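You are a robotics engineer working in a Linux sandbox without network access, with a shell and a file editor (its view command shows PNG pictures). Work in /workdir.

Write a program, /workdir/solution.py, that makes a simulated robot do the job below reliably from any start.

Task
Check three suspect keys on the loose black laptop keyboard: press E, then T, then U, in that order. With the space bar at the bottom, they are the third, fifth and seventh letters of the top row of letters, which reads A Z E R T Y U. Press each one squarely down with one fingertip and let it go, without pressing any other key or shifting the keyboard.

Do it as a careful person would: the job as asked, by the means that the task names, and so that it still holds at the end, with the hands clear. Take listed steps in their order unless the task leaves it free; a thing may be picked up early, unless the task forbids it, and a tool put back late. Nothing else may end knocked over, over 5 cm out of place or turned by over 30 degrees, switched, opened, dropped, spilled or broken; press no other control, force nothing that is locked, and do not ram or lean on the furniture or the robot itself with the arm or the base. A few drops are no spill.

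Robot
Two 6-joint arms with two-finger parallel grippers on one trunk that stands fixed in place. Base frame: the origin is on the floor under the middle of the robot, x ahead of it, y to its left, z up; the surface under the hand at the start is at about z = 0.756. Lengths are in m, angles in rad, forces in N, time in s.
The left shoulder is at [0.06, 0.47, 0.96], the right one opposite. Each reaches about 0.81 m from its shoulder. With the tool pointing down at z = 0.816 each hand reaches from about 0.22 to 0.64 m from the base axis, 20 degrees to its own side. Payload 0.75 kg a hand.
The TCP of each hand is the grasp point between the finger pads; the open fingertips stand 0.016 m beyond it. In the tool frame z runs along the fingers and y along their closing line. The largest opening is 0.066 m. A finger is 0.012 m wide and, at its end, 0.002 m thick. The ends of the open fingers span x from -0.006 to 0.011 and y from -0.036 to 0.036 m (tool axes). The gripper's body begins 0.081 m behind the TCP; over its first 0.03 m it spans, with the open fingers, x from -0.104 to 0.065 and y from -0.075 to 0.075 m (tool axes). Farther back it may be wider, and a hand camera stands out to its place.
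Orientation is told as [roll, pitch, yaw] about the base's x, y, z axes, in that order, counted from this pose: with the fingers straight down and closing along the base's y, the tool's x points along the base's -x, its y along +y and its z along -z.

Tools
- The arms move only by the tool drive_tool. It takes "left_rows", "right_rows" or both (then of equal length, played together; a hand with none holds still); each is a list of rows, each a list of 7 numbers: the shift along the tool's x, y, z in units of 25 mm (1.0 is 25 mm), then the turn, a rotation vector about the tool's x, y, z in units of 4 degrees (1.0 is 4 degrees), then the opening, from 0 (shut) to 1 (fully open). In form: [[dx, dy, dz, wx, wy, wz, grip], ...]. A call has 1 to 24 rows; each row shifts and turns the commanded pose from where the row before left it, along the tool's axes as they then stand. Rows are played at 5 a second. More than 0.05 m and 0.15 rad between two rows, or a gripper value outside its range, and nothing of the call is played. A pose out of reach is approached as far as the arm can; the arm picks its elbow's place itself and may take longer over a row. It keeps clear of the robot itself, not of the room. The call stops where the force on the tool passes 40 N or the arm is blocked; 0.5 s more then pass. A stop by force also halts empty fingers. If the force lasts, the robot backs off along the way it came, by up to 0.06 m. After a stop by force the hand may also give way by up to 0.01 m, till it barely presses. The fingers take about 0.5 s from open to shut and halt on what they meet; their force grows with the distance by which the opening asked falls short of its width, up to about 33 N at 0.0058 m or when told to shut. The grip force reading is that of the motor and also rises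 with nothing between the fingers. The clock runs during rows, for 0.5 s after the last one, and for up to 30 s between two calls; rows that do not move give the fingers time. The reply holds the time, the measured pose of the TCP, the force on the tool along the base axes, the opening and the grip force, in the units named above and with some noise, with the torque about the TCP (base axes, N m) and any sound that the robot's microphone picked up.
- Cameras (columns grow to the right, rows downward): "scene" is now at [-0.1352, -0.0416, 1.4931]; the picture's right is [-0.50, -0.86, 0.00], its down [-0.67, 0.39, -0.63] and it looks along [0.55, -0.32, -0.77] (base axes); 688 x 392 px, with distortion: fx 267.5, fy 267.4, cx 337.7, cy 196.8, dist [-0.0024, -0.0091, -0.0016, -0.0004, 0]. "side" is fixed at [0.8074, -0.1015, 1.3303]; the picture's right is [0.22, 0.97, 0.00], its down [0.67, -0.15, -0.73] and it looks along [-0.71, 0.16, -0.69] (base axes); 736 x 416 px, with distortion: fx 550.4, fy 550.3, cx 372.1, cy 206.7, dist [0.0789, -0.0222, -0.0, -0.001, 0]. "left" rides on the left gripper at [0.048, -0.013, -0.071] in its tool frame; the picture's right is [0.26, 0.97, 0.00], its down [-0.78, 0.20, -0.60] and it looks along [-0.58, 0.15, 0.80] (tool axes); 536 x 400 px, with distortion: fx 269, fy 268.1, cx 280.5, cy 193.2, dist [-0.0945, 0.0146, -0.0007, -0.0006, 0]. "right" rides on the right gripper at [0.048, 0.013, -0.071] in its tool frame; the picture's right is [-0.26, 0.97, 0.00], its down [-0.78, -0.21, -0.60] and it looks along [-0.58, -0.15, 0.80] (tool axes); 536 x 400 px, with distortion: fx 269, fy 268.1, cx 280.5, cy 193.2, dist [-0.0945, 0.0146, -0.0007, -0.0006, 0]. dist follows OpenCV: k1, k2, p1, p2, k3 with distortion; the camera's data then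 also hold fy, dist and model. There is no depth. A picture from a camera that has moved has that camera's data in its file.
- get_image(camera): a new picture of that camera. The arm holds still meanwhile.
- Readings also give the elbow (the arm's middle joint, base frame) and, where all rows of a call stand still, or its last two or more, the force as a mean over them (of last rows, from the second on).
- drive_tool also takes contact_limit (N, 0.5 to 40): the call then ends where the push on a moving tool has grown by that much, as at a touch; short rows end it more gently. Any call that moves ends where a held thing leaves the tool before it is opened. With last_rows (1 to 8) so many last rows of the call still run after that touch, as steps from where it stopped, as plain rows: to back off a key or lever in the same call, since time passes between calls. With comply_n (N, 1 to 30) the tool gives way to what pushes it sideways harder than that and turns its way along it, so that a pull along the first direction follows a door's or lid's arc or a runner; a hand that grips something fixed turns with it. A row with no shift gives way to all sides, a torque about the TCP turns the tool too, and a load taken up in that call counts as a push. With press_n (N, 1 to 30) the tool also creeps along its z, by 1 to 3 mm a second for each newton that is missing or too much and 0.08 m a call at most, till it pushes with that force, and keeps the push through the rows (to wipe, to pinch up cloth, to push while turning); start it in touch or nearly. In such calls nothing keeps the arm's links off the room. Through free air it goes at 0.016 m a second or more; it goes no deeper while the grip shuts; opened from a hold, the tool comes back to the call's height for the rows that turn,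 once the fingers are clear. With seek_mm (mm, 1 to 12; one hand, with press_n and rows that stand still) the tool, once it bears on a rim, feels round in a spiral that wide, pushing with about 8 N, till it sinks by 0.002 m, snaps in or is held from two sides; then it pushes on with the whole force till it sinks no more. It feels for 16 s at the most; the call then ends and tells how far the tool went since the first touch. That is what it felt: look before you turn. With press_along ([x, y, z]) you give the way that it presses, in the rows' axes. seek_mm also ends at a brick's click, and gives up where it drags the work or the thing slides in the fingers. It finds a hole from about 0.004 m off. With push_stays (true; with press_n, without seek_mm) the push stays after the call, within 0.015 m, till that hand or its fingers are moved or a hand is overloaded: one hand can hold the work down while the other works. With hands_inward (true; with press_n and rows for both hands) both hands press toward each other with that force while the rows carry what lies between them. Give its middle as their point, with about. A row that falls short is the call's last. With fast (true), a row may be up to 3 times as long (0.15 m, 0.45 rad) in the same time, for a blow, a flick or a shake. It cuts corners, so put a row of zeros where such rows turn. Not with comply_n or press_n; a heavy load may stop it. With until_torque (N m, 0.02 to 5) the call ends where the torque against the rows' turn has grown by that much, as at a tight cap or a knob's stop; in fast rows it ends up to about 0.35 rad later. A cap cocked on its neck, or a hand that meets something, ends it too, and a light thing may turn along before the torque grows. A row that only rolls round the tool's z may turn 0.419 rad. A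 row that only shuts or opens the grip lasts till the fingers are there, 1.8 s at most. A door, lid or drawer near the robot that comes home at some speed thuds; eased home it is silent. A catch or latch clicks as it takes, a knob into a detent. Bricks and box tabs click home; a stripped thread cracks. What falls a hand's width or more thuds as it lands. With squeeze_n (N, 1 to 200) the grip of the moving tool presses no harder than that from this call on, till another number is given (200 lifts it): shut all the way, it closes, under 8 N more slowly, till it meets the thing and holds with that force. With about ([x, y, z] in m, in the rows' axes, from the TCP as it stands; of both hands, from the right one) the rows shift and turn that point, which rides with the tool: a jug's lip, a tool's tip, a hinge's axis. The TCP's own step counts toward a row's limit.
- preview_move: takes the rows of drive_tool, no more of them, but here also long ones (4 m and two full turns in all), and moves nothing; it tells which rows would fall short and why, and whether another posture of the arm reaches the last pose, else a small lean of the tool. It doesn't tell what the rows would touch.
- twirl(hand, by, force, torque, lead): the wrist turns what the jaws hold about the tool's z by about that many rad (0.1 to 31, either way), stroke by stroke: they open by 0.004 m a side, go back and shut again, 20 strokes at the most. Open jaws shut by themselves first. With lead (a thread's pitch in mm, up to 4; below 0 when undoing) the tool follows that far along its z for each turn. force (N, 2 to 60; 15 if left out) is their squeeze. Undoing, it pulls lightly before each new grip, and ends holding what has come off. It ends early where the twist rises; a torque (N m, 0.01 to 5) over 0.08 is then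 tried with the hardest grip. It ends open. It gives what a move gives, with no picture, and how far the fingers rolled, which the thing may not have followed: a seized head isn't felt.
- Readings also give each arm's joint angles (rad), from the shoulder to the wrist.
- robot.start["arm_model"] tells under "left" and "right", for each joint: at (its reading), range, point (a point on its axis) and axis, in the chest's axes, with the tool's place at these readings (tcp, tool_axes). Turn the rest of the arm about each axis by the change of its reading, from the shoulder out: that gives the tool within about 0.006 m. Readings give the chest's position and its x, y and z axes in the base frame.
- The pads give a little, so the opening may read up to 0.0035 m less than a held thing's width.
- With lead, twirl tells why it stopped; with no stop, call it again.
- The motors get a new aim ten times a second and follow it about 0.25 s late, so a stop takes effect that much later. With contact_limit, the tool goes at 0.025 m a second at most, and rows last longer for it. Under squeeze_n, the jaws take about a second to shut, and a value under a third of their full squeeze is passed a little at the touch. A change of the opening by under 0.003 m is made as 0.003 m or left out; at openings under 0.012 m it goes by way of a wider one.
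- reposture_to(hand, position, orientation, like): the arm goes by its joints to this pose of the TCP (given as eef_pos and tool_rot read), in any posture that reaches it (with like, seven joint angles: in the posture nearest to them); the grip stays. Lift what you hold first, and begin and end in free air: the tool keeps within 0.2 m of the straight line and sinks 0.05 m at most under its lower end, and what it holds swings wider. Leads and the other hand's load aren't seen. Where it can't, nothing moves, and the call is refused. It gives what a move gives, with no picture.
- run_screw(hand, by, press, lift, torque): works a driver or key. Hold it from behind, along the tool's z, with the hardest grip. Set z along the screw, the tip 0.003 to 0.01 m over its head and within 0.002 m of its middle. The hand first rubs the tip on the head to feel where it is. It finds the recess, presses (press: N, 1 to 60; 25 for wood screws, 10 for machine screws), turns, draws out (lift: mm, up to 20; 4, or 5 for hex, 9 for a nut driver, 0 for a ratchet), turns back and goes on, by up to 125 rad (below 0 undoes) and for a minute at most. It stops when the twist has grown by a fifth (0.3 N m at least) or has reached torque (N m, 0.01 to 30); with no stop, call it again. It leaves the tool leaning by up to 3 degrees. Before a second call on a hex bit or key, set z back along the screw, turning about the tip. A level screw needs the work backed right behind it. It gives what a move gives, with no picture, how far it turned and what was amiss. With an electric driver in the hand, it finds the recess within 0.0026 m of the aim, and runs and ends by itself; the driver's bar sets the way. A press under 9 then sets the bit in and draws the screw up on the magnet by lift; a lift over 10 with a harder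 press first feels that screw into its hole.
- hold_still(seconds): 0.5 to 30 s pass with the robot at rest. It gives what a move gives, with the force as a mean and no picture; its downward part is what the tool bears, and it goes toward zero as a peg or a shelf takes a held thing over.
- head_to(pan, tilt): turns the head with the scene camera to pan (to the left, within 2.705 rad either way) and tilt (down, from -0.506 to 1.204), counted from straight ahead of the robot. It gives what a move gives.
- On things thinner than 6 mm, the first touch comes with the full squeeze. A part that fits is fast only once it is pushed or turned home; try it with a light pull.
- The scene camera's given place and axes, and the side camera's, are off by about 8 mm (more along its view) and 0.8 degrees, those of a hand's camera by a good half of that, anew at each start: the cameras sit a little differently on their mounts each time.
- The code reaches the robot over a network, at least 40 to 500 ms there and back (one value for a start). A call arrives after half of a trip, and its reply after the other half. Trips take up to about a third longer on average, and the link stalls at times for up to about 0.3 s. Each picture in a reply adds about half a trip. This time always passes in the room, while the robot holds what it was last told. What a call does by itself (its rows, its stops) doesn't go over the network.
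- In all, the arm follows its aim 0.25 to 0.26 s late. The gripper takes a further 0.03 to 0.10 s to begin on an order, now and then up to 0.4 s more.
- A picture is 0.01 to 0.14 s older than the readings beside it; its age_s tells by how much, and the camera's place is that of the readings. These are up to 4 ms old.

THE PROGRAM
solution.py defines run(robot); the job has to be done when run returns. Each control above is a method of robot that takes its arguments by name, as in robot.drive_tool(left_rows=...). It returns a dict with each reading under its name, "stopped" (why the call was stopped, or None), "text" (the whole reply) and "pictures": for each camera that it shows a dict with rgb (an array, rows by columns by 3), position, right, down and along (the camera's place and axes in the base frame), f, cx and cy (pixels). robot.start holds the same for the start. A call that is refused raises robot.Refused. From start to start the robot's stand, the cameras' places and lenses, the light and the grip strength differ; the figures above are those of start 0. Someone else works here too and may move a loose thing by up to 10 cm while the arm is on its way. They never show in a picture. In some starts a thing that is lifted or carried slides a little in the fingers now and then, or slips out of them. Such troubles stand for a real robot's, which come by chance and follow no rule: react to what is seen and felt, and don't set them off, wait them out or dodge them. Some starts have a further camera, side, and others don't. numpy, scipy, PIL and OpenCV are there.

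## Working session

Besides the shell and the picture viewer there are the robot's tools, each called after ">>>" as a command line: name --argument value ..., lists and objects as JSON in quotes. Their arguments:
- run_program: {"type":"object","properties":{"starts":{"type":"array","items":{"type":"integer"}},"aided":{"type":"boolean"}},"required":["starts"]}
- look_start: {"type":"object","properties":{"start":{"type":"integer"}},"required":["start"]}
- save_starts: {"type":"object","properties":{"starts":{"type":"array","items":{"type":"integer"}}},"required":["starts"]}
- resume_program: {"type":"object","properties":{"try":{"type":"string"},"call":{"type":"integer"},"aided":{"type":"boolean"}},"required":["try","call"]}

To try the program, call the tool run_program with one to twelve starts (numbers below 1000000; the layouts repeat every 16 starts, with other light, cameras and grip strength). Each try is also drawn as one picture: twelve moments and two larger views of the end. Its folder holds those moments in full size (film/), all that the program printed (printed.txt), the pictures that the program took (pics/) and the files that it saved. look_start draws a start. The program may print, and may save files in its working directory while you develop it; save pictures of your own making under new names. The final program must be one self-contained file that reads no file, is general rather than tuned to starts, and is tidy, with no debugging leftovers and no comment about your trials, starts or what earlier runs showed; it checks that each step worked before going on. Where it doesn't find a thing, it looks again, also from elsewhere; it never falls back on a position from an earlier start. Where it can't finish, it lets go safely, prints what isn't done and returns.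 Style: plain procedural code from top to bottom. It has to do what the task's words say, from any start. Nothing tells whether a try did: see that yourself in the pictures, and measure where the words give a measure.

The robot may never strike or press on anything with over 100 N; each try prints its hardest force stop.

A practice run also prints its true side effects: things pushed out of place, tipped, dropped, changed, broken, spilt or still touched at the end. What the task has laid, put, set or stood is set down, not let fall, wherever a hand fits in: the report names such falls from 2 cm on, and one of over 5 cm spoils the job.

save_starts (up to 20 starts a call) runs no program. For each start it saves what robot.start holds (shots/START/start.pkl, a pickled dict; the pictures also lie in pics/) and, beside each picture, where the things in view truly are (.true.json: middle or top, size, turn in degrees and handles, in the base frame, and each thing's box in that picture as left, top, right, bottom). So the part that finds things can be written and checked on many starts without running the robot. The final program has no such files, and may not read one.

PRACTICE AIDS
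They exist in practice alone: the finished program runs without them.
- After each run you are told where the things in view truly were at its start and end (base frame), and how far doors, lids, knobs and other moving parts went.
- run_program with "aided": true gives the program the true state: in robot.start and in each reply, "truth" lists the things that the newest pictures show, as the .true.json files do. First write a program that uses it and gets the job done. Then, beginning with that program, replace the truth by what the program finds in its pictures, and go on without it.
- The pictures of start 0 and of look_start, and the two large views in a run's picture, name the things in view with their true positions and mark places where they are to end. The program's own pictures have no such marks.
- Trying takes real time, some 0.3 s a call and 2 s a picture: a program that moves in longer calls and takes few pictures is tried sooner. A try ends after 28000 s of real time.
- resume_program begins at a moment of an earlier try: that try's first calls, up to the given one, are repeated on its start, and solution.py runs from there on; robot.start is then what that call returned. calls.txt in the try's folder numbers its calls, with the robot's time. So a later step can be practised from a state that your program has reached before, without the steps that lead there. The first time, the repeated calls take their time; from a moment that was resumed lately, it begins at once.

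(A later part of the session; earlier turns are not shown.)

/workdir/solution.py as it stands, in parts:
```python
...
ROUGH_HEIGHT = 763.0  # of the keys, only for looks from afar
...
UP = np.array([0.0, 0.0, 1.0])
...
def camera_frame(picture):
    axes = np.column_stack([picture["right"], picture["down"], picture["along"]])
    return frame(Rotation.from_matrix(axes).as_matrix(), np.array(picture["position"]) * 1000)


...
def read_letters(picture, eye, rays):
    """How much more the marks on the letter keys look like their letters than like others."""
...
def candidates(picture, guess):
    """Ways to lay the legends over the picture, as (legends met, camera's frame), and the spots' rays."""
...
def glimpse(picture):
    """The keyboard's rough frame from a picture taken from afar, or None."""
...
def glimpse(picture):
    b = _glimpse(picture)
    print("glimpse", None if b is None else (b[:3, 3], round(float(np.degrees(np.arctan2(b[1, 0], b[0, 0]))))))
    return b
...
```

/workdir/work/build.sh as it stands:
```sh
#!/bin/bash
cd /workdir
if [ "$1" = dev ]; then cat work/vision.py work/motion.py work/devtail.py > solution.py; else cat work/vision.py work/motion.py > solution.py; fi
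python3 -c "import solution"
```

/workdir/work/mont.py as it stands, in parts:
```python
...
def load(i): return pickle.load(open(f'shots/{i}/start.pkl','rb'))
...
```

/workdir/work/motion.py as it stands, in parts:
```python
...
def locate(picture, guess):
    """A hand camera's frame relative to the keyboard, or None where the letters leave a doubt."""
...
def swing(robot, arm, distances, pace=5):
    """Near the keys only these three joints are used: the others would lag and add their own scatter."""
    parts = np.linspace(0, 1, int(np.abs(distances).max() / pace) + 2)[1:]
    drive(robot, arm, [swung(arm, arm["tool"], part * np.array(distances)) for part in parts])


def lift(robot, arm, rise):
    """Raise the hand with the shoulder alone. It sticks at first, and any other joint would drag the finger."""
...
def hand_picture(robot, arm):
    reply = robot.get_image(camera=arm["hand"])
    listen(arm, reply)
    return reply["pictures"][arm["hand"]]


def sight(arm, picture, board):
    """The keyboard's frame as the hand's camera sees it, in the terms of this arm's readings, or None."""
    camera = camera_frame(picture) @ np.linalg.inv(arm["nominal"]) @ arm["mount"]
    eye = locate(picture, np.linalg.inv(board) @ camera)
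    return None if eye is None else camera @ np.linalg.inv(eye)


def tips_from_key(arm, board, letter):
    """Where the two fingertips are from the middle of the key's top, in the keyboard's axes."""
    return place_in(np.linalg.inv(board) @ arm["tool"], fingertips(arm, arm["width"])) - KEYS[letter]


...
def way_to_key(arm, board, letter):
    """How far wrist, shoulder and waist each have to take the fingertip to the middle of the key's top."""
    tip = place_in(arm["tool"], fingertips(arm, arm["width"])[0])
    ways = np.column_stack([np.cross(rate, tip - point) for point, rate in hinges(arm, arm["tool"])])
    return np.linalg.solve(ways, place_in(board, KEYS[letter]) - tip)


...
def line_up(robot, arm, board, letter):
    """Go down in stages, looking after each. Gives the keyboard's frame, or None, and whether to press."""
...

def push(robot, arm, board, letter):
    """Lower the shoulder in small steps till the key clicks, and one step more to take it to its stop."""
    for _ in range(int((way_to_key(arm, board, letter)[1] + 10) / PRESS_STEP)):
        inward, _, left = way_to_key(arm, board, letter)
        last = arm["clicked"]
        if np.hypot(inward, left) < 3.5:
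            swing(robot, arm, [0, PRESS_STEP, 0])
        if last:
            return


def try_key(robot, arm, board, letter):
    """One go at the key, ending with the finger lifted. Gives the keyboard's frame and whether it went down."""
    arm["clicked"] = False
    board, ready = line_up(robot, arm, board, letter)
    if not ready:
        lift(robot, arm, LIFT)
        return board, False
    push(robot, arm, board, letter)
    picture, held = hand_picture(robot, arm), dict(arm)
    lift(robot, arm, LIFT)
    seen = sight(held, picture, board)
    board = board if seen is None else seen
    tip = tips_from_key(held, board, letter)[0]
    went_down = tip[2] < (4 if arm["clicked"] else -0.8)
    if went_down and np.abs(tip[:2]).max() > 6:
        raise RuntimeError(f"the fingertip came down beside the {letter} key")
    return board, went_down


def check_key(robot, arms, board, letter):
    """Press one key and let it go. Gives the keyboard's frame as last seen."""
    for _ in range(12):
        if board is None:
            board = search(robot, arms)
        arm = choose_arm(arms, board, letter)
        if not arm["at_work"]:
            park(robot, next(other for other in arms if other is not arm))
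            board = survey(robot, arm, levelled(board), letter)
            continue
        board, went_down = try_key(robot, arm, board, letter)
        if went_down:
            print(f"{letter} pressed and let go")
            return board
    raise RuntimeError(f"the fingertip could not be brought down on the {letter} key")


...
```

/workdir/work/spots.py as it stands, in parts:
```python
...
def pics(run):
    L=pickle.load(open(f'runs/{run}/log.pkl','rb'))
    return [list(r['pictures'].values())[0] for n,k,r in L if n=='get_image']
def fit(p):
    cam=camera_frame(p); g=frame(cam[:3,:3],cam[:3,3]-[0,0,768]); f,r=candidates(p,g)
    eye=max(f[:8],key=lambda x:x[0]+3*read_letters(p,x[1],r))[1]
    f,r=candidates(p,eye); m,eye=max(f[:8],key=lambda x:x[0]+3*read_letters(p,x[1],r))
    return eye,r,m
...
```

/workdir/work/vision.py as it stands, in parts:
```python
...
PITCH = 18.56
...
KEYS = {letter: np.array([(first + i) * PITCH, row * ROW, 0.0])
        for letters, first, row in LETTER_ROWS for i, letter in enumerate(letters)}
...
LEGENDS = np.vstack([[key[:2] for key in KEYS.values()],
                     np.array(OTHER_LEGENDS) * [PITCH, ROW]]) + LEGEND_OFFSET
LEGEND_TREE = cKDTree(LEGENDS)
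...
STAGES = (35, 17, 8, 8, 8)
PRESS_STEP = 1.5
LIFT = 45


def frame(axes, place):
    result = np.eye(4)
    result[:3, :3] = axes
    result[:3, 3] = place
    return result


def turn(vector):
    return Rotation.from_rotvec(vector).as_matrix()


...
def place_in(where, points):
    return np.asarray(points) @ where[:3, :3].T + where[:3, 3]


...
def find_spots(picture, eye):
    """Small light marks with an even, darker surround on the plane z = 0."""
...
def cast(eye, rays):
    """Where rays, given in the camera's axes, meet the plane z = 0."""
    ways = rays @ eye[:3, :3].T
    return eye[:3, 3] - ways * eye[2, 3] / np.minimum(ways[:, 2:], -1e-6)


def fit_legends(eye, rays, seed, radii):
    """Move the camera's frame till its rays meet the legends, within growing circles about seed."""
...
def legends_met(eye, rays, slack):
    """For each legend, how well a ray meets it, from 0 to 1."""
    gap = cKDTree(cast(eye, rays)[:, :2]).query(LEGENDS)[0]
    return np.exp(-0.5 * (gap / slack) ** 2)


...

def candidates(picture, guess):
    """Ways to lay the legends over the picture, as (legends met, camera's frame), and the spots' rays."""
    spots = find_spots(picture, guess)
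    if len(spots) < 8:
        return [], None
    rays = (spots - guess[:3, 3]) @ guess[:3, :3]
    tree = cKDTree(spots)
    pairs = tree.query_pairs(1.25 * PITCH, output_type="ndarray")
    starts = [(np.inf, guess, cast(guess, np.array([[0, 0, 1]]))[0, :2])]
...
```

```bash
cd /workdir && python3 - <<'E'
import pickle
for run in ('009_start29','009_start26'):
    L=pickle.load(open(f'runs/{run}/log.pkl','rb'))
    i=0
    for n,k,r in L:
        if n=='get_image':
            print(run,i,k, list(r['pictures'].values())[0].get('age_s')); i+=1
E
python3 work/spots.py 009_start29:0 009_start29:2 009_start29:20 009_start26:10
```

```text
009_start29 0 {'camera': 'left'} 0.113
009_start29 1 {'camera': 'scene'} 0.113
009_start29 2 {'camera': 'left'} 0.094
009_start29 3 {'camera': 'left'} 0.098
009_start29 4 {'camera': 'left'} 0.108
009_start29 5 {'camera': 'left'} 0.094
009_start29 6 {'camera': 'left'} 0.091
009_start29 7 {'camera': 'left'} 0.112
009_start29 8 {'camera': 'left'} 0.102
009_start29 9 {'camera': 'left'} 0.091
009_start29 10 {'camera': 'left'} 0.112
009_start29 11 {'camera': 'left'} 0.11
009_start29 12 {'camera': 'left'} 0.107
009_start29 13 {'camera': 'left'} 0.09
009_start29 14 {'camera': 'left'} 0.101
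009_start29 15 {'camera': 'left'} 0.112
009_start29 16 {'camera': 'left'} 0.103
009_start29 17 {'camera': 'right'} 0.092
009_start29 18 {'camera': 'right'} 0.091
009_start29 19 {'camera': 'right'} 0.112
009_start29 20 {'camera': 'right'} 0.116
009_start29 21 {'camera': 'right'} 0.093
009_start29 22 {'camera': 'right'} 0.104
009_start29 23 {'camera': 'right'} 0.117
009_start26 0 {'camera': 'left'} 0.026
009_start26 1 {'camera': 'left'} 0.033
009_start26 2 {'camera': 'left'} 0.032
009_start26 3 {'camera': 'left'} 0.044
009_start26 4 {'camera': 'left'} 0.038
009_start26 5 {'camera': 'left'} 0.05
009_start26 6 {'camera': 'left'} 0.035
009_start26 7 {'camera': 'right'} 0.019
009_start26 8 {'camera': 'right'} 0.042
009_start26 9 {'camera': 'right'} 0.045
009_start26 10 {'camera': 'right'} 0.019
009_start26 11 {'camera': 'scene'} 0.051
009_start26 12 {'camera': 'right'} 0.036
009_start26 13 {'camera': 'right'} 0.044
009_start26 14 {'camera': 'right'} 0.039
009_start26 15 {'camera': 'right'} 0.028
009_start26 16 {'camera': 'right'} 0.045
009_start26 17 {'camera': 'right'} 0.031
009_start26 18 {'camera': 'right'} 0.036
009_start26 19 {'camera': 'right'} 0.049
009_start26 20 {'camera': 'right'} 0.031
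009_start26 21 {'camera': 'right'} 0.026
009_start26 22 {'camera': 'right'} 0.032
009_start26 23 {'camera': 'right'} 0.05
```

View /workdir/work/c.png

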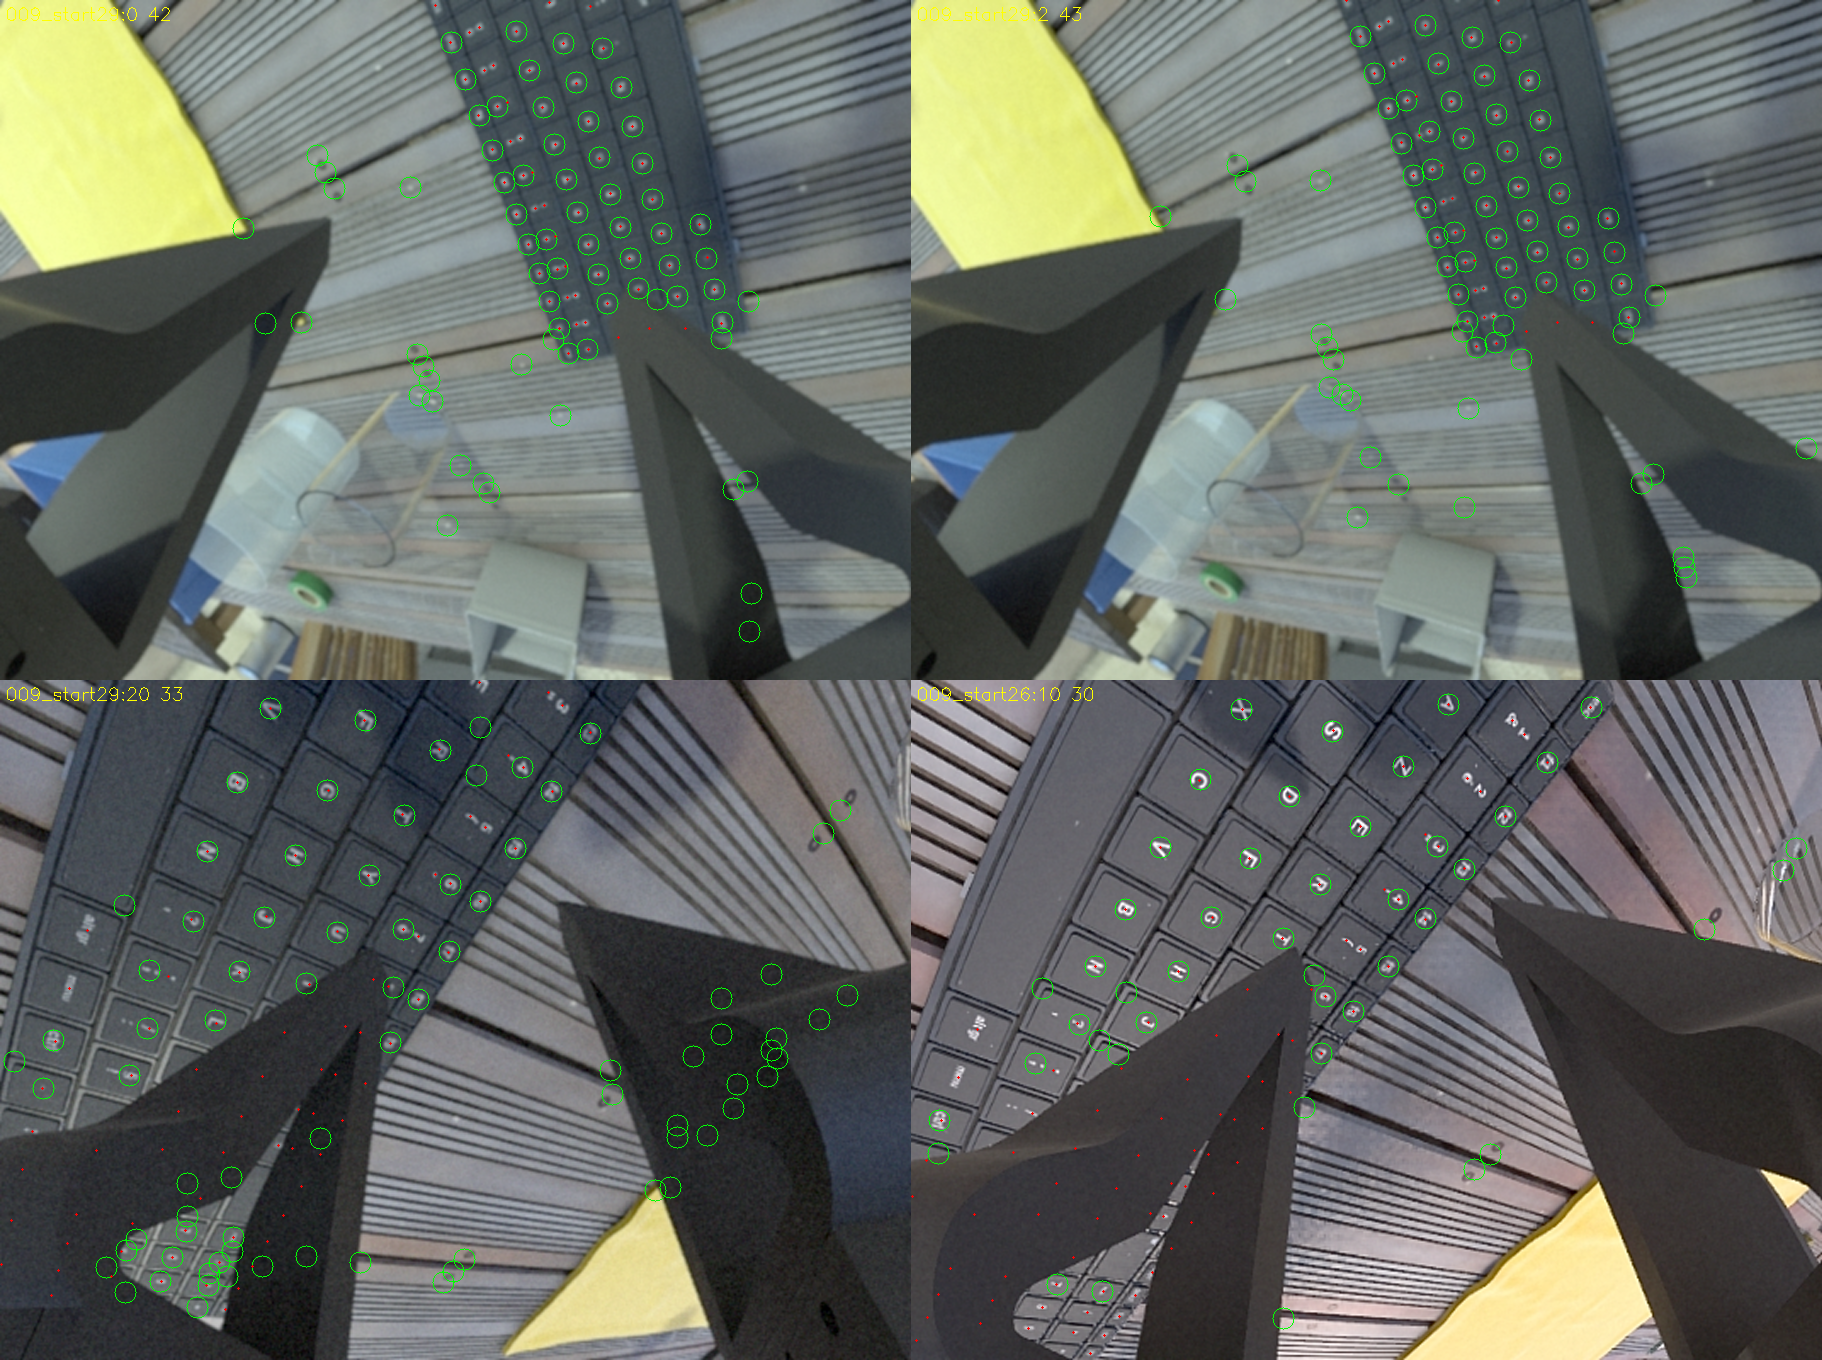

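```bash
cd /workdir && cat > work/replay.py <<'E'
"""replays logs through the current solution to collect (picture, guess) pairs of locate"""
import sys,pickle,glob,os,importlib.util
src=open('work/vision.py').read()+open('work/motion.py').read()
def collect(run):
    G={}; exec(src,G)
    L=pickle.load(open(f'runs/{run}/log.pkl','rb'))
    got=[]; real=G['locate']; state={'i':0,'img':-1}
    def loc(p,g):
        e=real(p,g); got.append((run,state['img'],g,e)); return e
    G['locate']=loc; G['print']=lambda *a:None
    class R:
        start=L[0][2]
        class Refused(Exception): pass
        def __getattr__(s,name):
            def call(**k):
                state['i']+=1
                n,kk,r=L[state['i']]
                assert n==name,(n,name)
                if n=='get_image': state['img']+=1
                return r
            return call
    try: G['run'](R())
    except (AssertionError,IndexError) as e: print('diverged',run,state,e)
    return got
if __name__=='__main__':
    old=pickle.load(open('work/calls.pkl','rb')) if os.path.exists('work/calls.pkl') else []
    for run in sys.argv[1:]:
        old=[c for c in old if c[0]!=run]+collect(run); print(run,len(old),flush=True)
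    pickle.dump(old,open('work/calls.pkl','wb'))
E
time python3 work/replay.py 008_start3 008_start9 $(ls runs | grep ^009_)
```

```text
008_start3 15
008_start9 30
009_start21 45
009_start24 63
009_start26 86
009_start28 104
009_start29 127
009_start31 145
real	0m36.959s
user	0m37.774s
sys	0m5.472s
```

```bash
cd /workdir && cat > work/dbg.py <<'E'
import sys,pickle; sys.path.insert(0,'.'); sys.path.insert(0,'work')
from solution import *
import spots
np.set_printoptions(precision=1,suppress=True,linewidth=200)
C=pickle.load(open('work/calls.pkl','rb'))
for run,i in (('009_start29',0),('009_start29',20),('009_start26',10)):
    g=[c for c in C if c[0]==run and c[1]==i][0][2]
    p=spots.pics(run)[i]; eye,r,m=spots.fit(p)
    print(run,i,'guess-true',(g-eye)[:3,3],'rot',np.degrees(Rotation.from_matrix(g[:3,:3]@eye[:3,:3].T).as_rotvec()),'true met',m,'letters',read_letters(p,eye,r))
    f,r=candidates(p,g)
    for m,e in f[:12]:
        print('   %.1f %.1f'%(m,read_letters(p,e,r)),(e-eye)[:3,3],np.degrees(Rotation.from_matrix(e[:3,:3]@eye[:3,:3].T).as_rotvec()))
    near=[(m,(e-eye)[:3,3],np.degrees(Rotation.from_matrix(e[:3,:3]@eye[:3,:3].T).as_rotvec())) for m,e in f if np.linalg.norm((e-eye)[:2,3])<12]
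    print('  near',len(f),near)
E
python3 work/dbg.py
```

```text
009_start29 0 guess-true [  1.4 -13.8  14.2] rot [ 3.1 -2.1 -1. ] true met 42.38269306742734 letters 1.0710387
   39.5 -0.1 [17.5 -1.5 -0.1] [ 0.3 -0.2 -0.1]
   37.6 -0.1 [35.9 -1.7 -0.2] [ 0.4 -0.3 -0.1]
   35.7 -0.2 [54.6 -1.4 -0. ] [ 0.3 -0.2 -0.1]
   35.3 -0.3 [-18.1   0.6   0.2] [-0.1  0.1  0. ]
   32.7 -0.1 [73.6  0.6  0.5] [-0.2 -0.1 -0. ]
   30.5 0.2 [-37.1  -0.5  -0.1] [ 0.1 -0.   0. ]
   28.8 -0.1 [92.1  0.   0.4] [-0.  -0.2 -0.1]
   25.8 0.1 [-55.    2.4   1.1] [-0.6  0.1  0. ]
   25.1 -0.2 [110.4  -0.7   0.3] [ 0.1 -0.2 -0.1]
   21.5 -0.1 [-75.8   2.3   1.1] [-0.6 -0.4  0. ]
   19.4 1.0 [ 0.6 -6.3  3. ] [ 1.4 -0.1 -0.1]
   17.7 0.0 [-23.7  77.1   3. ] [  -1.1    5.3 -179.9]
  near 18 [(np.float64(19.446768531707004), array([ 0.6, -6.3,  3. ]), array([ 1.4, -0.1, -0.1]))]
009_start29 20 guess-true [ 1.2 -0.5  0.3] rot [ 0.2 -0.  -0. ] true met 32.66774472692888 letters 2.6385455
   29.7 -0.4 [-18.6   0.1  -0. ] [-0. -0. -0.]
   28.2 -0.8 [18.6 -0.1  0. ] [0. 0. 0.]
   27.7 0.1 [-37.1  -0.   -0.1] [0. 0. 0.]
   24.6 0.2 [-55.1   0.3   0.3] [-0.1  0.2  0.1]
   24.1 -0.0 [37.2 -0.1  0.1] [0. 0. 0.]
   23.9 2.6 [3.4 4.5 1.6] [-2.   1.5  0.1]
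   20.5 -0.5 [55.6 -0.9 -0.3] [ 0.4 -0.1  0.2]
   18.5 0.0 [-74.2  -0.   -0. ] [-0.  -0.   0.1]
   17.9 -0.3 [75.1 -3.7 -1.7] [1.7 0.3 0.3]
   16.7 0.0 [93.5 -3.8 -1.6] [1.7 0.2 0.1]
   16.2 -0.0 [-93.4   4.    1.3] [-1.6  0.  -0.9]
   14.4 -0.0 [92.2 39.3 -3.1] [  -3.2   -4.5 -179.8]
  near 29 [(np.float64(23.851838306515695), array([3.4, 4.5, 1.6]), array([-2. ,  1.5,  0.1]))]
009_start26 10 guess-true [-0.5  4.8  1. ] rot [ 0.3 -0.1 -0.2] true met 29.825793156135006 letters 3.6792917
   27.9 0.0 [18.6 -0.2 -0.1] [ 0.1 -0.   0. ]
   26.9 -0.4 [37.1 -0.2 -0.1] [ 0.1 -0.   0. ]
   25.1 -0.0 [-17.8   0.6   0.4] [-0.3  0.3  0. ]
   24.1 0.0 [55.7 -0.2 -0.1] [0.1 0.  0. ]
   21.4 -0.4 [74.5 -0.7 -0.5] [0.4 0.1 0.1]
   21.4 0.2 [-36.8  -0.3  -0. ] [0.1 0.1 0.1]
   20.5 -0.3 [111.3  -0.3  -0.2] [ 0.2 -0.1  0. ]
   20.5 -0.6 [92.9 -0.6 -0.5] [0.3 0.  0. ]
   18.6 2.7 [-1.   6.5  3.6] [-3.  -0.5  0.2]
   17.6 -0.2 [129.6  -1.9  -1.2] [ 1.  -0.1 -0.1]
   15.7 0.2 [-58.6   2.5   0.6] [-1.1 -1.1 -0.5]
   15.2 -0.2 [147.3  -6.1  -4.3] [ 3.1 -0.3 -0.3]
  near 24 [(np.float64(18.640528905945104), array([-1. ,  6.5,  3.6]), array([-3. , -0.5,  0.2]))]
```

```bash
cd /workdir && cp work/vision.py work/vision_009.py && cp work/motion.py work/motion_009.py && python3 - <<'E'
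s=open('work/vision.py').read()
a=s.index('def candidates(')
new='''def first_guesses(spots, guess):
    """Ways to put three evenly spaced spots on a row of letters, likeliest first: (camera's frame, legend)."""
    tree = cKDTree(spots)
    pairs = tree.query_pairs(1.25 * PITCH, output_type="ndarray")
    ways = []
    for i, j in np.vstack([pairs, pairs[:, ::-1]]):
        gap, before = tree.query(2 * spots[i] - spots[j])
        along = (spots[j] - spots[before]) / 2
        if gap > 2.5 or np.linalg.norm(along) < 0.8 * PITCH:
            continue
        scale = PITCH / np.linalg.norm(along)
        axes = turn([0, 0, -np.arctan2(along[1], along[0])])
        near = ((spots[tree.query_ball_point(spots[i], 55)] - spots[i]) @ axes.T * scale)[:, :2]
        gaps = LEGEND_TREE.query(LEGENDS[:len(KEYS), None] + near)[0]
        scores = np.exp(-0.5 * (gaps / 2) ** 2).sum(axis=1) - 0.3 * len(near)
        above = axes @ (guess[:3, 3] - spots[i]) * scale
        ways += [(scores[k], frame(axes @ guess[:3, :3], above + [*LEGENDS[k], 0]), LEGENDS[k])
                 for k in np.argsort(-scores)[:10]]
    return [(eye, legend) for _, eye, legend in sorted(ways, key=lambda way: -way[0])]


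def candidates(picture, guess):
    """Distinct ways to lay the legends over the picture, as (legends met, camera's frame), and the spots' rays."""
    spots = find_spots(picture, guess)
    if len(spots) < 8:
        return [], None
    rays = (spots - guess[:3, 3]) @ guess[:3, :3]
    slack = np.clip(0.6 * guess[2, 3] / picture["f"], 0.9, 1.6)
    growing, whole = ((55, 2.5), (55, 2), (90, 2), (150, 2)), ((400, 2), (400, slack), (400, slack))
    eyes = [fit_legends(guess, rays, LEGENDS[4], whole)]
    eyes += [fit_legends(eye, rays, seed, growing + whole) for eye, seed in first_guesses(spots, guess)[:80]]
    # The keys repeat along their rows, so the best fit so far may be off by whole keys.
    best = max(eyes, key=lambda eye: legends_met(eye, rays, slack).sum())
    eyes += [fit_legends(frame(best[:3, :3], best[:3, 3] + [keys * PITCH, 0, 0]), rays, LEGENDS[4], whole)
             for keys in range(-8, 9)]
    fits = []
    for met, eye in sorted(((legends_met(eye, rays, slack).sum(), eye) for eye in eyes), key=lambda fit: -fit[0]):
        if all(np.linalg.norm(eye[:3, 3] - other[:3, 3]) > 10 for _, other in fits):
            fits.append((met, eye))
    return fits, rays
'''
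open('work/vision.py','w').write(s[:a]+new)
E
work/build.sh
cat > work/lb.py <<'E'
import sys,pickle,time; sys.path.insert(0,'.'); sys.path.insert(0,'work')
from solution import *
import spots,functools
np.set_printoptions(precision=1,suppress=True,linewidth=200)
C=pickle.load(open('work/calls.pkl','rb'))
pics=functools.lru_cache(1)(spots.pics)
mode=sys.argv[1]; rng=np.random.default_rng(int(sys.argv[2]) if len(sys.argv)>2 else 0)
if mode=='ref':
    ref={}; T=[]
    for run,i,g,old in C:
        p=pics(run)[i]; t=time.process_time(); e=locate(p,g); T.append(time.process_time()-t)
        ref[run,i]=e
        if e is None or old is None: print(run,i,'new',e is not None,'old',old is not None); continue
        tip=np.array([13,62,90.]) ; tip=cast(e,np.array([[0,0,1.]]))[0]; loc=(tip-e[:3,3])@e[:3,:3]
        d=place_in(old,loc)-tip
        if np.abs(d).max()>.3: print(run,i,'diff at centre',d,'cam',(old-e)[:3,3])
    print('time',np.mean(T),np.max(T)); pickle.dump(ref,open('work/ref.pkl','wb'))
else:
    ref=pickle.load(open('work/ref.pkl','rb')); n=bad=none=0
    for run,i,g,old in C:
        r=ref[run,i]
        if r is None: continue
        p=pics(run)[i]
        if mode=='moved':
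            a=rng.uniform(0,7); D=frame(turn([0,0,rng.normal()*.15]),np.array([np.cos(a),np.sin(a),0])*rng.uniform(15,100)); g2=D@g
        elif mode=='key':
            g2=frame(np.eye(3),[PITCH*rng.choice([-2,-1,1,2]),0,0])@r
        else:
            g2=frame(turn(rng.normal(size=3)*.015)@r[:3,:3],r[:3,3]+rng.normal(size=3)*[4,4,3])
        e=locate(p,g2); n+=1
        if e is None: none+=1; print(run,i,'none','h %.0f'%r[2,3]); continue
        tip=cast(r,np.array([[0,0,1.]]))[0]; loc=(tip-r[:3,3])@r[:3,:3]; d=place_in(e,loc)-tip
        if np.abs(d).max()>.7: bad+=1; print(run,i,'diff',d,'h %.0f'%r[2,3])
    print(mode,n,'none',none,'bad',bad)
E
time python3 work/lb.py ref
```

```text
008_start9 1 diff at centre [ 0.  -0.1 -0.6] cam [-0.9  0.8  0.4]
009_start26 10 new True old False
009_start29 0 new True old False
009_start29 20 diff at centre [-0.1  0.  -2.2] cam [3.4 4.5 1.6]
time 0.16639613333793116 0.37148590000000004
real	0m20.356s
user	0m21.965s
sys	0m2.678s
```

```bash
cd /workdir && (python3 work/lb.py near 1 > /tmp/a.txt; python3 work/lb.py key 1 >> /tmp/a.txt) & cd /workdir && python3 work/lb.py moved 1; python3 work/lb.py moved 2; wait; cat /tmp/a.txt
```

```text
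moved 145 none 0 bad 0
moved 145 none 0 bad 0
near 145 none 0 bad 0
key 145 none 0 bad 0
```

>>> save_starts --starts '[100,101,102,103,104,105,106,107,108,109,110,111,112,113,114,115]'

```text
shots/100: start.pkl, pics/000_scene.true.json, pics/000_right.true.json, pics/000_left.true.json, pics/000_side.true.json
shots/101: start.pkl, pics/000_scene.true.json, pics/000_right.true.json, pics/000_left.true.json, pics/000_side.true.json
shots/102: start.pkl, pics/000_scene.true.json, pics/000_right.true.json, pics/000_left.true.json, pics/000_side.true.json
shots/103: start.pkl, pics/000_scene.true.json, pics/000_right.true.json, pics/000_left.true.json, pics/000_side.true.json
shots/104: start.pkl, pics/000_scene.true.json, pics/000_right.true.json, pics/000_left.true.json, pics/000_side.true.json
shots/105: start.pkl, pics/000_scene.true.json, pics/000_right.true.json, pics/000_left.true.json, pics/000_side.true.json
shots/106: start.pkl, pics/000_scene.true.json, pics/000_right.true.json, pics/000_left.true.json, pics/000_side.true.json
shots/107: start.pkl, pics/000_scene.true.json, pics/000_right.true.json, pics/000_left.true.json, pics/000_side.true.json
shots/108: start.pkl, pics/000_scene.true.json, pics/000_right.true.json, pics/000_left.true.json, pics/000_side.true.json
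shots/109: start.pkl, pics/000_scene.true.json, pics/000_right.true.json, pics/000_left.true.json, pics/000_side.true.json
shots/110: start.pkl, pics/000_scene.true.json, pics/000_right.true.json, pics/000_left.true.json, pics/000_side.true.json
shots/111: start.pkl, pics/000_scene.true.json, pics/000_right.true.json, pics/000_left.true.json, pics/000_side.true.json
shots/112: start.pkl, pics/000_scene.true.json, pics/000_right.true.json, pics/000_left.true.json, pics/000_side.true.json
shots/113: start.pkl, pics/000_scene.true.json, pics/000_right.true.json, pics/000_left.true.json, pics/000_side.true.json
shots/114: start.pkl, pics/000_scene.true.json, pics/000_right.true.json, pics/000_left.true.json, pics/000_side.true.json
shots/115: start.pkl, pics/000_scene.true.json, pics/000_right.true.json, pics/000_left.true.json, pics/000_side.true.json
```

```bash
cd /workdir && ls shots shots/0 shots/0/pics | head -70; cat work/tv.py | head -40
```

```text
shots:
0
1
10
100
101
102
103
104
105
106
107
108
109
11
110
111
112
113
114
115
12
13
14
15
2
3
4
5
6
7
8
9

shots/0:
pics
start.pkl

shots/0/pics:
000_left.json
000_left.png
000_left.true.json
000_right.json
000_right.png
000_right.true.json
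000_scene.json
000_scene.png
000_scene.true.json
000_side.json
000_side.png
000_side.true.json
import sys,pickle,time,glob; sys.path.insert(0,'work')
from vision import *
np.set_printoptions(precision=1,suppress=True,linewidth=200)
_,PK=pickle.load(open('work/keys.pkl','rb'))
Z=[761,774,756,772,764,767,756,759,769,759,757,767,770,772,772,771]
def test(pic,i,tag):
    cam=camera_frame(pic);g=cam.copy();g[2,3]-=765
    t=time.time();f,rays=candidates(pic,g)
    out=[]
    for sc,eye in f[:4]:
        kb=cam@np.linalg.inv(eye);err=np.linalg.norm(place_in(kb,KEYS['T'])[:2]-(PK[i,:2]+37.1*np.array([np.cos(PK[i,2]),np.sin(PK[i,2])])))
        out.append('%4.1f/%5.2f/%3.0f'%(sc,read_letters(pic,eye,rays),err))
    print(i,tag,'n',0 if rays is None else len(rays),'%.1fs'%(time.time()-t),' | '.join(out[:3]),flush=True)
if __name__=='__main__':
  for cam in sys.argv[1:]:
    for i in range(16):
        s=pickle.load(open(f'shots/{i}/start.pkl','rb'));test(s['pictures'][cam],i,cam)
```

```bash
cd /workdir && cat > work/gl.py <<'E'
import sys,pickle,json,glob,os; sys.path.insert(0,'.')
from solution import *
np.set_printoptions(precision=0,suppress=True,linewidth=200)
for d in sorted(glob.glob('shots/*'),key=lambda s:int(s.split('/')[1])):
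    s=pickle.load(open(d+'/start.pkl','rb')); T={}
    for f in glob.glob(d+'/pics/*.true.json'):
        j=json.load(open(f)); j=j if isinstance(j,list) else j.get('things',j)
        for t in j: T[t['name']]=np.array(t.get('middle',t.get('top')))*1000
    e,u=T['e key'],T['u key']; out=[]
    for c in ('scene','side','left','right'):
        if c not in s['pictures']: out.append('   -   '); continue
        p=s['pictures'][c]; cam=camera_frame(p); f,_=candidates(p,frame(cam[:3,:3],cam[:3,3]-ROUGH_HEIGHT*UP))
        b=glimpse(p); m=f[0][0] if f else 0
        out.append('%3.0f:none'%m if b is None else '%3.0f:%4.0f'%(m,np.linalg.norm((place_in(b,KEYS['T'])-(e+u)/2)[:2])))
    print(d.split('/')[1].rjust(4),e,'yaw %4.0f'%np.degrees(np.arctan2(*(u-e)[1::-1])),' | '.join(out))
E
head -c 600 shots/100/pics/000_scene.true.json; echo; python3 work/gl.py
```

```text
{"time_s": 0.0, "things": [{"name": "e key", "centre": [0.468, 0.098, 0.764], "moves": "slides", "axis": [0.0, 0.0, -1.0], "now": -0.0, "shut_open": [0.0, 0.002], "box": [311, 168, 316, 172]}, {"name": "t key", "centre": [0.47, 0.061, 0.764], "moves": "slides", "axis": [0.0, 0.0, -1.0], "now": -0.0, "shut_open": [0.0, 0.002]}, {"name": "u key", "centre": [0.471, 0.024, 0.764], "moves": "slides", "axis": [0.0, 0.0, -1.0], "now": -0.0, "shut_open": [0.0, 0.002]}, {"name": "lower row first key", "centre": [0.427, 0.159, 0.764], "moves": "slides", "axis": [0.0, 0.0, -1.0], "now": -0.0, "shut_open"Traceback (most recent call last):
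  File "/workdir/work/gl.py", line 8, in <module>
    for t in j: T[t['name']]=np.array(t.get('middle',t.get('top')))*1000
                             ~~~~~~~~~~~~~~~~~~~~~~~~~~~~~~~~~~~~~~^~~~~
TypeError: unsupported operand type(s) for *: 'NoneType' and 'int'
```

```bash
cd /workdir && sed -i "s/t.get('middle',t.get('top'))/t.get('centre',[0,0,0])/" work/gl.py && time python3 work/gl.py
```

```text
   0 [468.  44. 761.] yaw  -90  50:   5 |  70:   8 |  41:  10 |  46:  21
   1 [476.  86. 774.] yaw  -95  70:  20 |  70:  15 |  39:  20 |  42:  30
   2 [476.  75. 756.] yaw  -84  51:  11 |  71:   6 |  31:   5 |  39:  33
   3 [449. 131. 772.] yaw  -84  56:  25 |  74:  15 |  16:none |  28:  57
   4 [468.  98. 764.] yaw  -88  70:   7 |  73:   4 |  46:  20 |  63:  22
   5 [509. 668. 767.] yaw  -40  39:  16 |  72:   4 |  32:   6 |   8:none
   6 [426.  36. 756.] yaw  -86  70:   4 |  72:  13 |  50:  10 |  46:  11
   7 [425. 108. 759.] yaw  -88  45:   6 |  73:   1 |  13:none |  38:   9
   8 [472.   9. 769.] yaw  -97  59:   9 |  72:   8 |  48:  14 |  54:  14
   9 [469. 102. 759.] yaw  -89  75:  15 |  62:   9 |  34:  13 |  62:   5
  10 [468.   7. 757.] yaw  -95  67:  10 |  67:   9 |  30:   6 |  45:  17
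  11 [460.  47. 767.] yaw  -88  71:   4 |  70:  10 |  21:  14 |  61:  17
  12 [490.  33. 770.] yaw  -89  60:  12 |  71:   4 |  37:  28 |  45:   9
  13 [486.  33. 772.] yaw  -95  55:  18 |  61:   4 |  33:  36 |  43:  16
  14 [495.  22. 772.] yaw  -89  59:  16 |  62:   7 |  48:  21 |  28:  18
  15 [485.  25. 771.] yaw  -95  55:  16 |  64:  21 |  48:  17 |  62:  16
 100 [468.  98. 764.] yaw  -88  54:  10 |  70:   5 |  36:  17 |  53:  29
 101 [509. 668. 767.] yaw  -40  52:  25 |  70:   7 |  53:   2 |   6:none
 102 [426.  36. 756.] yaw  -86  62:   5 |  76:   8 |  39:   8 |  64:   3
 103 [425. 108. 759.] yaw  -88  74:  21 |  72:   4 |  45:  11 |  69:   7
 104 [472.   9. 769.] yaw  -97  66:  26 |  76:   5 |  25:  19 |  51:  18
 105 [469. 102. 759.] yaw  -89  65:  17 |  68:   9 |  43:  13 |  57:  21
 106 [468.   7. 757.] yaw  -95  68:  23 |  71:  10 |  49:   9 |  67:   7
 107 [460.  47. 767.] yaw  -88  65:  15 |  59:  11 |  53:  24 |  35:  28
 108 [490.  33. 770.] yaw  -89  68:  11 |  71:  11 |  36:  20 |  41:   8
 109 [486.  33. 772.] yaw  -95  70:  12 |  72:  16 |  16:none |  36:  18
 110 [495.  22. 772.] yaw  -89  68:  16 |  73:   9 |  30:  19 |  46:  16
 111 [485.  25. 771.] yaw  -95  65:  17 |  71:  17 |  33:  19 |  67:  25
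 112 [468.  44. 761.] yaw  -90  67:  18 |  71:   3 |  36:  14 |  43:  11
 113 [476.  86. 774.] yaw  -95  56:  17 |  69:  16 |  44:  29 |  45:  11
 114 [476.  75. 756.] yaw  -84  65:  12 |  72:   7 |  37:   5 |  37:  30
 115 [449. 131. 772.] yaw  -84  65:   5 |  69:   7 |  50:   4 |  34:  62
real	1m38.760s
user	1m39.505s
sys	0m11.628s
```

View /workdir/runs/009_start28/film.png

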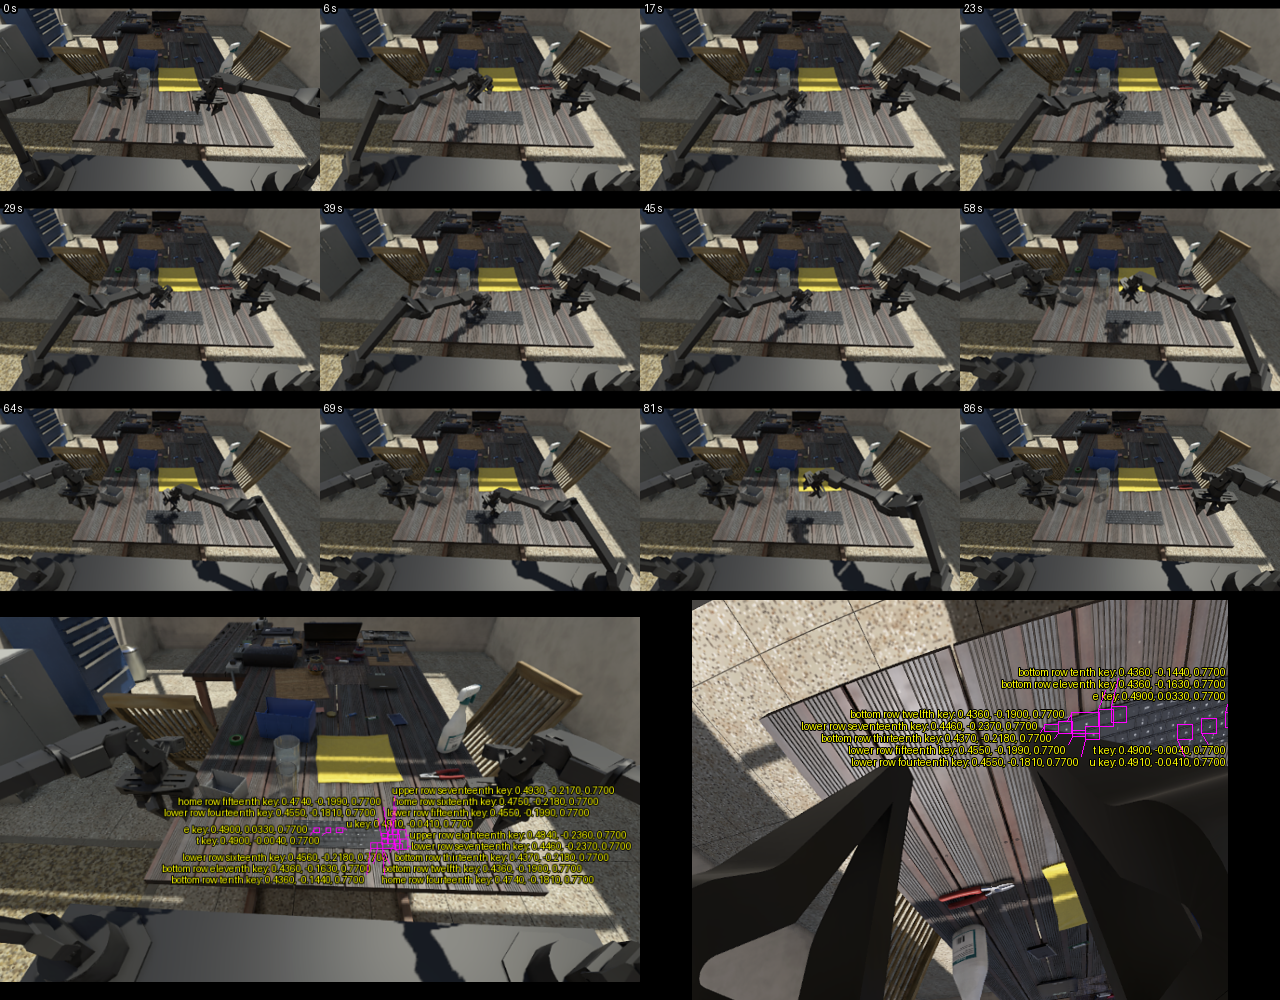

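```bash
cd /workdir && for r in 009_start31 009_start24 009_start28 009_start21 008_start3 008_start9; do echo $r; grep -E "CLICK|^try" runs/$r/trace.txt | grep -vE "\-[0-9]{2,3}\.[0-9] +0.0\] went" | cut -c1-100; done
```

```text
009_start31
      swing [0.0 1.5 0.0] went [ 0.1  4.2 -0.2] F 23 CLICK
      swing [0.0 1.5 0.0] went [-0.0 -0.0  0.0] F 11 CLICK
try E left down tip [-0.0 -1.0 -1.1] lean 19
      swing [0.0 1.5 0.0] went [ 1.1  1.0 -0.5] F 19 CLICK
      swing [0.0 1.5 0.0] went [ 0.0 -0.0  0.0] F 16 CLICK
try T left down tip [-0.3 -1.4 -0.9] lean 22
      swing [0.0 1.5 0.0] went [ 0.4  2.0 -0.2] F 29 CLICK
      swing [0.0 1.5 0.0] went [-0.2  0.1  0.0] F 7 CLICK
try U right down tip [ 1.4  0.6 -1.3] lean 13
009_start24
      swing [0.0 1.5 0.0] went [-0.4  0.9  0.1] F 9 CLICK
      swing [0.0 1.5 0.0] went [ 0.1  0.3 -0.0] F 25 CLICK
try E left down tip [-0.0 -1.4 -2.0] lean 19
      swing [0.0 1.5 0.0] went [0.8 1.1 0.0] F 24 CLICK
      swing [0.0 1.5 0.0] went [-0.2  0.1 -0.0] F 23 CLICK
try T right down tip [ 0.0  0.1 -1.9] lean 15
      swing [0.0 1.5 0.0] went [-0.0  1.3 -0.0] F 6 CLICK
      swing [0.0 1.5 0.0] went [-0.2  0.4  0.0] F 8 CLICK
try U right down tip [ 0.9  1.1 -1.8] lean 13
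009_start28
      swing [0.0 1.5 0.0] went [-0.7  2.5 -0.0] F 25 CLICK
      swing [0.0 1.5 0.0] went [0.0 0.1 0.1] F 15 CLICK
try E left down tip [ 1.6 -0.7 -1.8] lean 19
      swing [0.0 1.5 0.0] went [ 0.2  1.1 -0.2] F 29 CLICK
      swing [0.0 1.5 0.0] went [-0.3  0.1  0.1] F 30 CLICK
try T left down tip [-0.4 -1.8 -1.8] lean 24
      swing [0.0 1.5 0.0] went [-0.4  1.0 -0.1] F 10 CLICK
      swing [0.0 1.5 0.0] went [-0.3  0.1  0.0] F 11 CLICK
try U right down tip [ 0.5 -1.0 -1.7] lean 17
009_start21
      swing [0.0 1.5 0.0] went [0.2 1.1 0.2] F 8 CLICK
      swing [0.0 1.5 0.0] went [-0.3  0.2  0.0] F 7 CLICK
try E left down tip [ 0.1 -1.5 -0.7] lean 13
      swing [0.0 1.5 0.0] went [-0.4  1.4 -0.1] F 8 CLICK
      swing [0.0 1.5 0.0] went [-0.2  0.5  0.1] F 13 CLICK
try T left down tip [ 0.9  0.3 -0.8] lean 13
      swing [0.0 1.5 0.0] went [-0.1  0.7 -0.1] F 11 CLICK
      swing [0.0 1.5 0.0] went [-0.2  0.5  0.0] F 17 CLICK
try U left down tip [ 0.8  0.5 -0.7] lean 14
008_start3
      swing [0.0 1.5 0.0] went [-0.0  0.4  0.1] F 7 CLICK
      swing [0.0 1.5 0.0] went [-0.5  0.2  0.0] F 10 CLICK
try E left down tip [ 0.2 -1.0 -0.9] lean 13
      swing [0.0 1.5 0.0] went [-0.0  0.6 -0.3] F 13 CLICK
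      swing [0.0 1.5 0.0] went [-0.1  0.1  0.1] F 13 CLICK
try T left down tip [-0.6 -0.8 -1.2] lean 12
      swing [0.0 1.5 0.0] went [ 1.4  1.4 -0.1] F 9 CLICK
      swing [0.0 1.5 0.0] went [-0.1  0.6  0.1] F 24 CLICK
try U left down tip [ 0.1 -1.9 -0.7] lean 13
008_start9
      swing [0.0 1.5 0.0] went [-0.2  1.3 -0.2] F 9 CLICK
      swing [0.0 1.5 0.0] went [-0.1  0.1  0.1] F 9 CLICK
try E left down tip [ 0.3 -1.1 -1.8] lean 13
      swing [0.0 1.5 0.0] went [ 1.0  1.1 -0.3] F 17 CLICK
      swing [0.0 1.5 0.0] went [-0.6  0.0 -0.1] F 5 CLICK
try T left down tip [ 0.8 -0.5 -1.5] lean 13
      swing [0.0 1.5 0.0] went [0.0 0.5 0.4] F 22 CLICK
      swing [0.0 1.5 0.0] went [-0.1  0.1  0.0] F 29 CLICK
try U left down tip [ 0.5  1.3 -1.4] lean 17
```

```bash
cd /workdir && python3 - <<'E'
s=open('work/motion.py').read()
a=s.index('def push('); b=s.index('def check_key(')
new='''def push(robot, arm, board, letter):
    """Lower the shoulder in small steps till the key clicks, then on to its stop. False if the finger strays."""
    for _ in range(int((way_to_key(arm, board, letter)[1] + 15) / PRESS_STEP)):
        inward, _, left = way_to_key(arm, board, letter)
        if np.hypot(inward, left) > 3.5:
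            return False
        if arm["clicked"]:
            swing(robot, arm, [0, FOLLOW_THROUGH, 0])
            break
        swing(robot, arm, [0, PRESS_STEP, 0])
    return True


def try_key(robot, arm, board, letter):
    """One go at the key, ending with the finger lifted. Gives the keyboard's frame and whether it went down."""
    arm["clicked"] = False
    board, ready = line_up(robot, arm, board, letter)
    if not ready:
        lift(robot, arm, LIFT)
        return board, False
    pushed_home = push(robot, arm, board, letter)
    picture, held = hand_picture(robot, arm), dict(arm)
    lift(robot, arm, LIFT)
    seen = sight(held, picture, board)
    board = board if seen is None else seen
    tip = tips_from_key(held, board, letter)[0]
    went_down = tip[2] < 3 if arm["clicked"] else pushed_home and tip[2] < -0.5
    if went_down and np.abs(tip[:2]).max() > 6:
        raise RuntimeError(f"the fingertip came down beside the {letter} key")
    return board, went_down


'''
open('work/motion.py','w').write(s[:a]+new+s[b:])
v=open('work/vision.py').read()
v=v.replace('PRESS_STEP = 1.5\n','PRESS_STEP = 1.5\nFOLLOW_THROUGH = 4.5  # enough to free the shoulder if it sticks\n')
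open('work/vision.py','w').write(v)
E
work/build.sh dev
```

```text
(no output)
```

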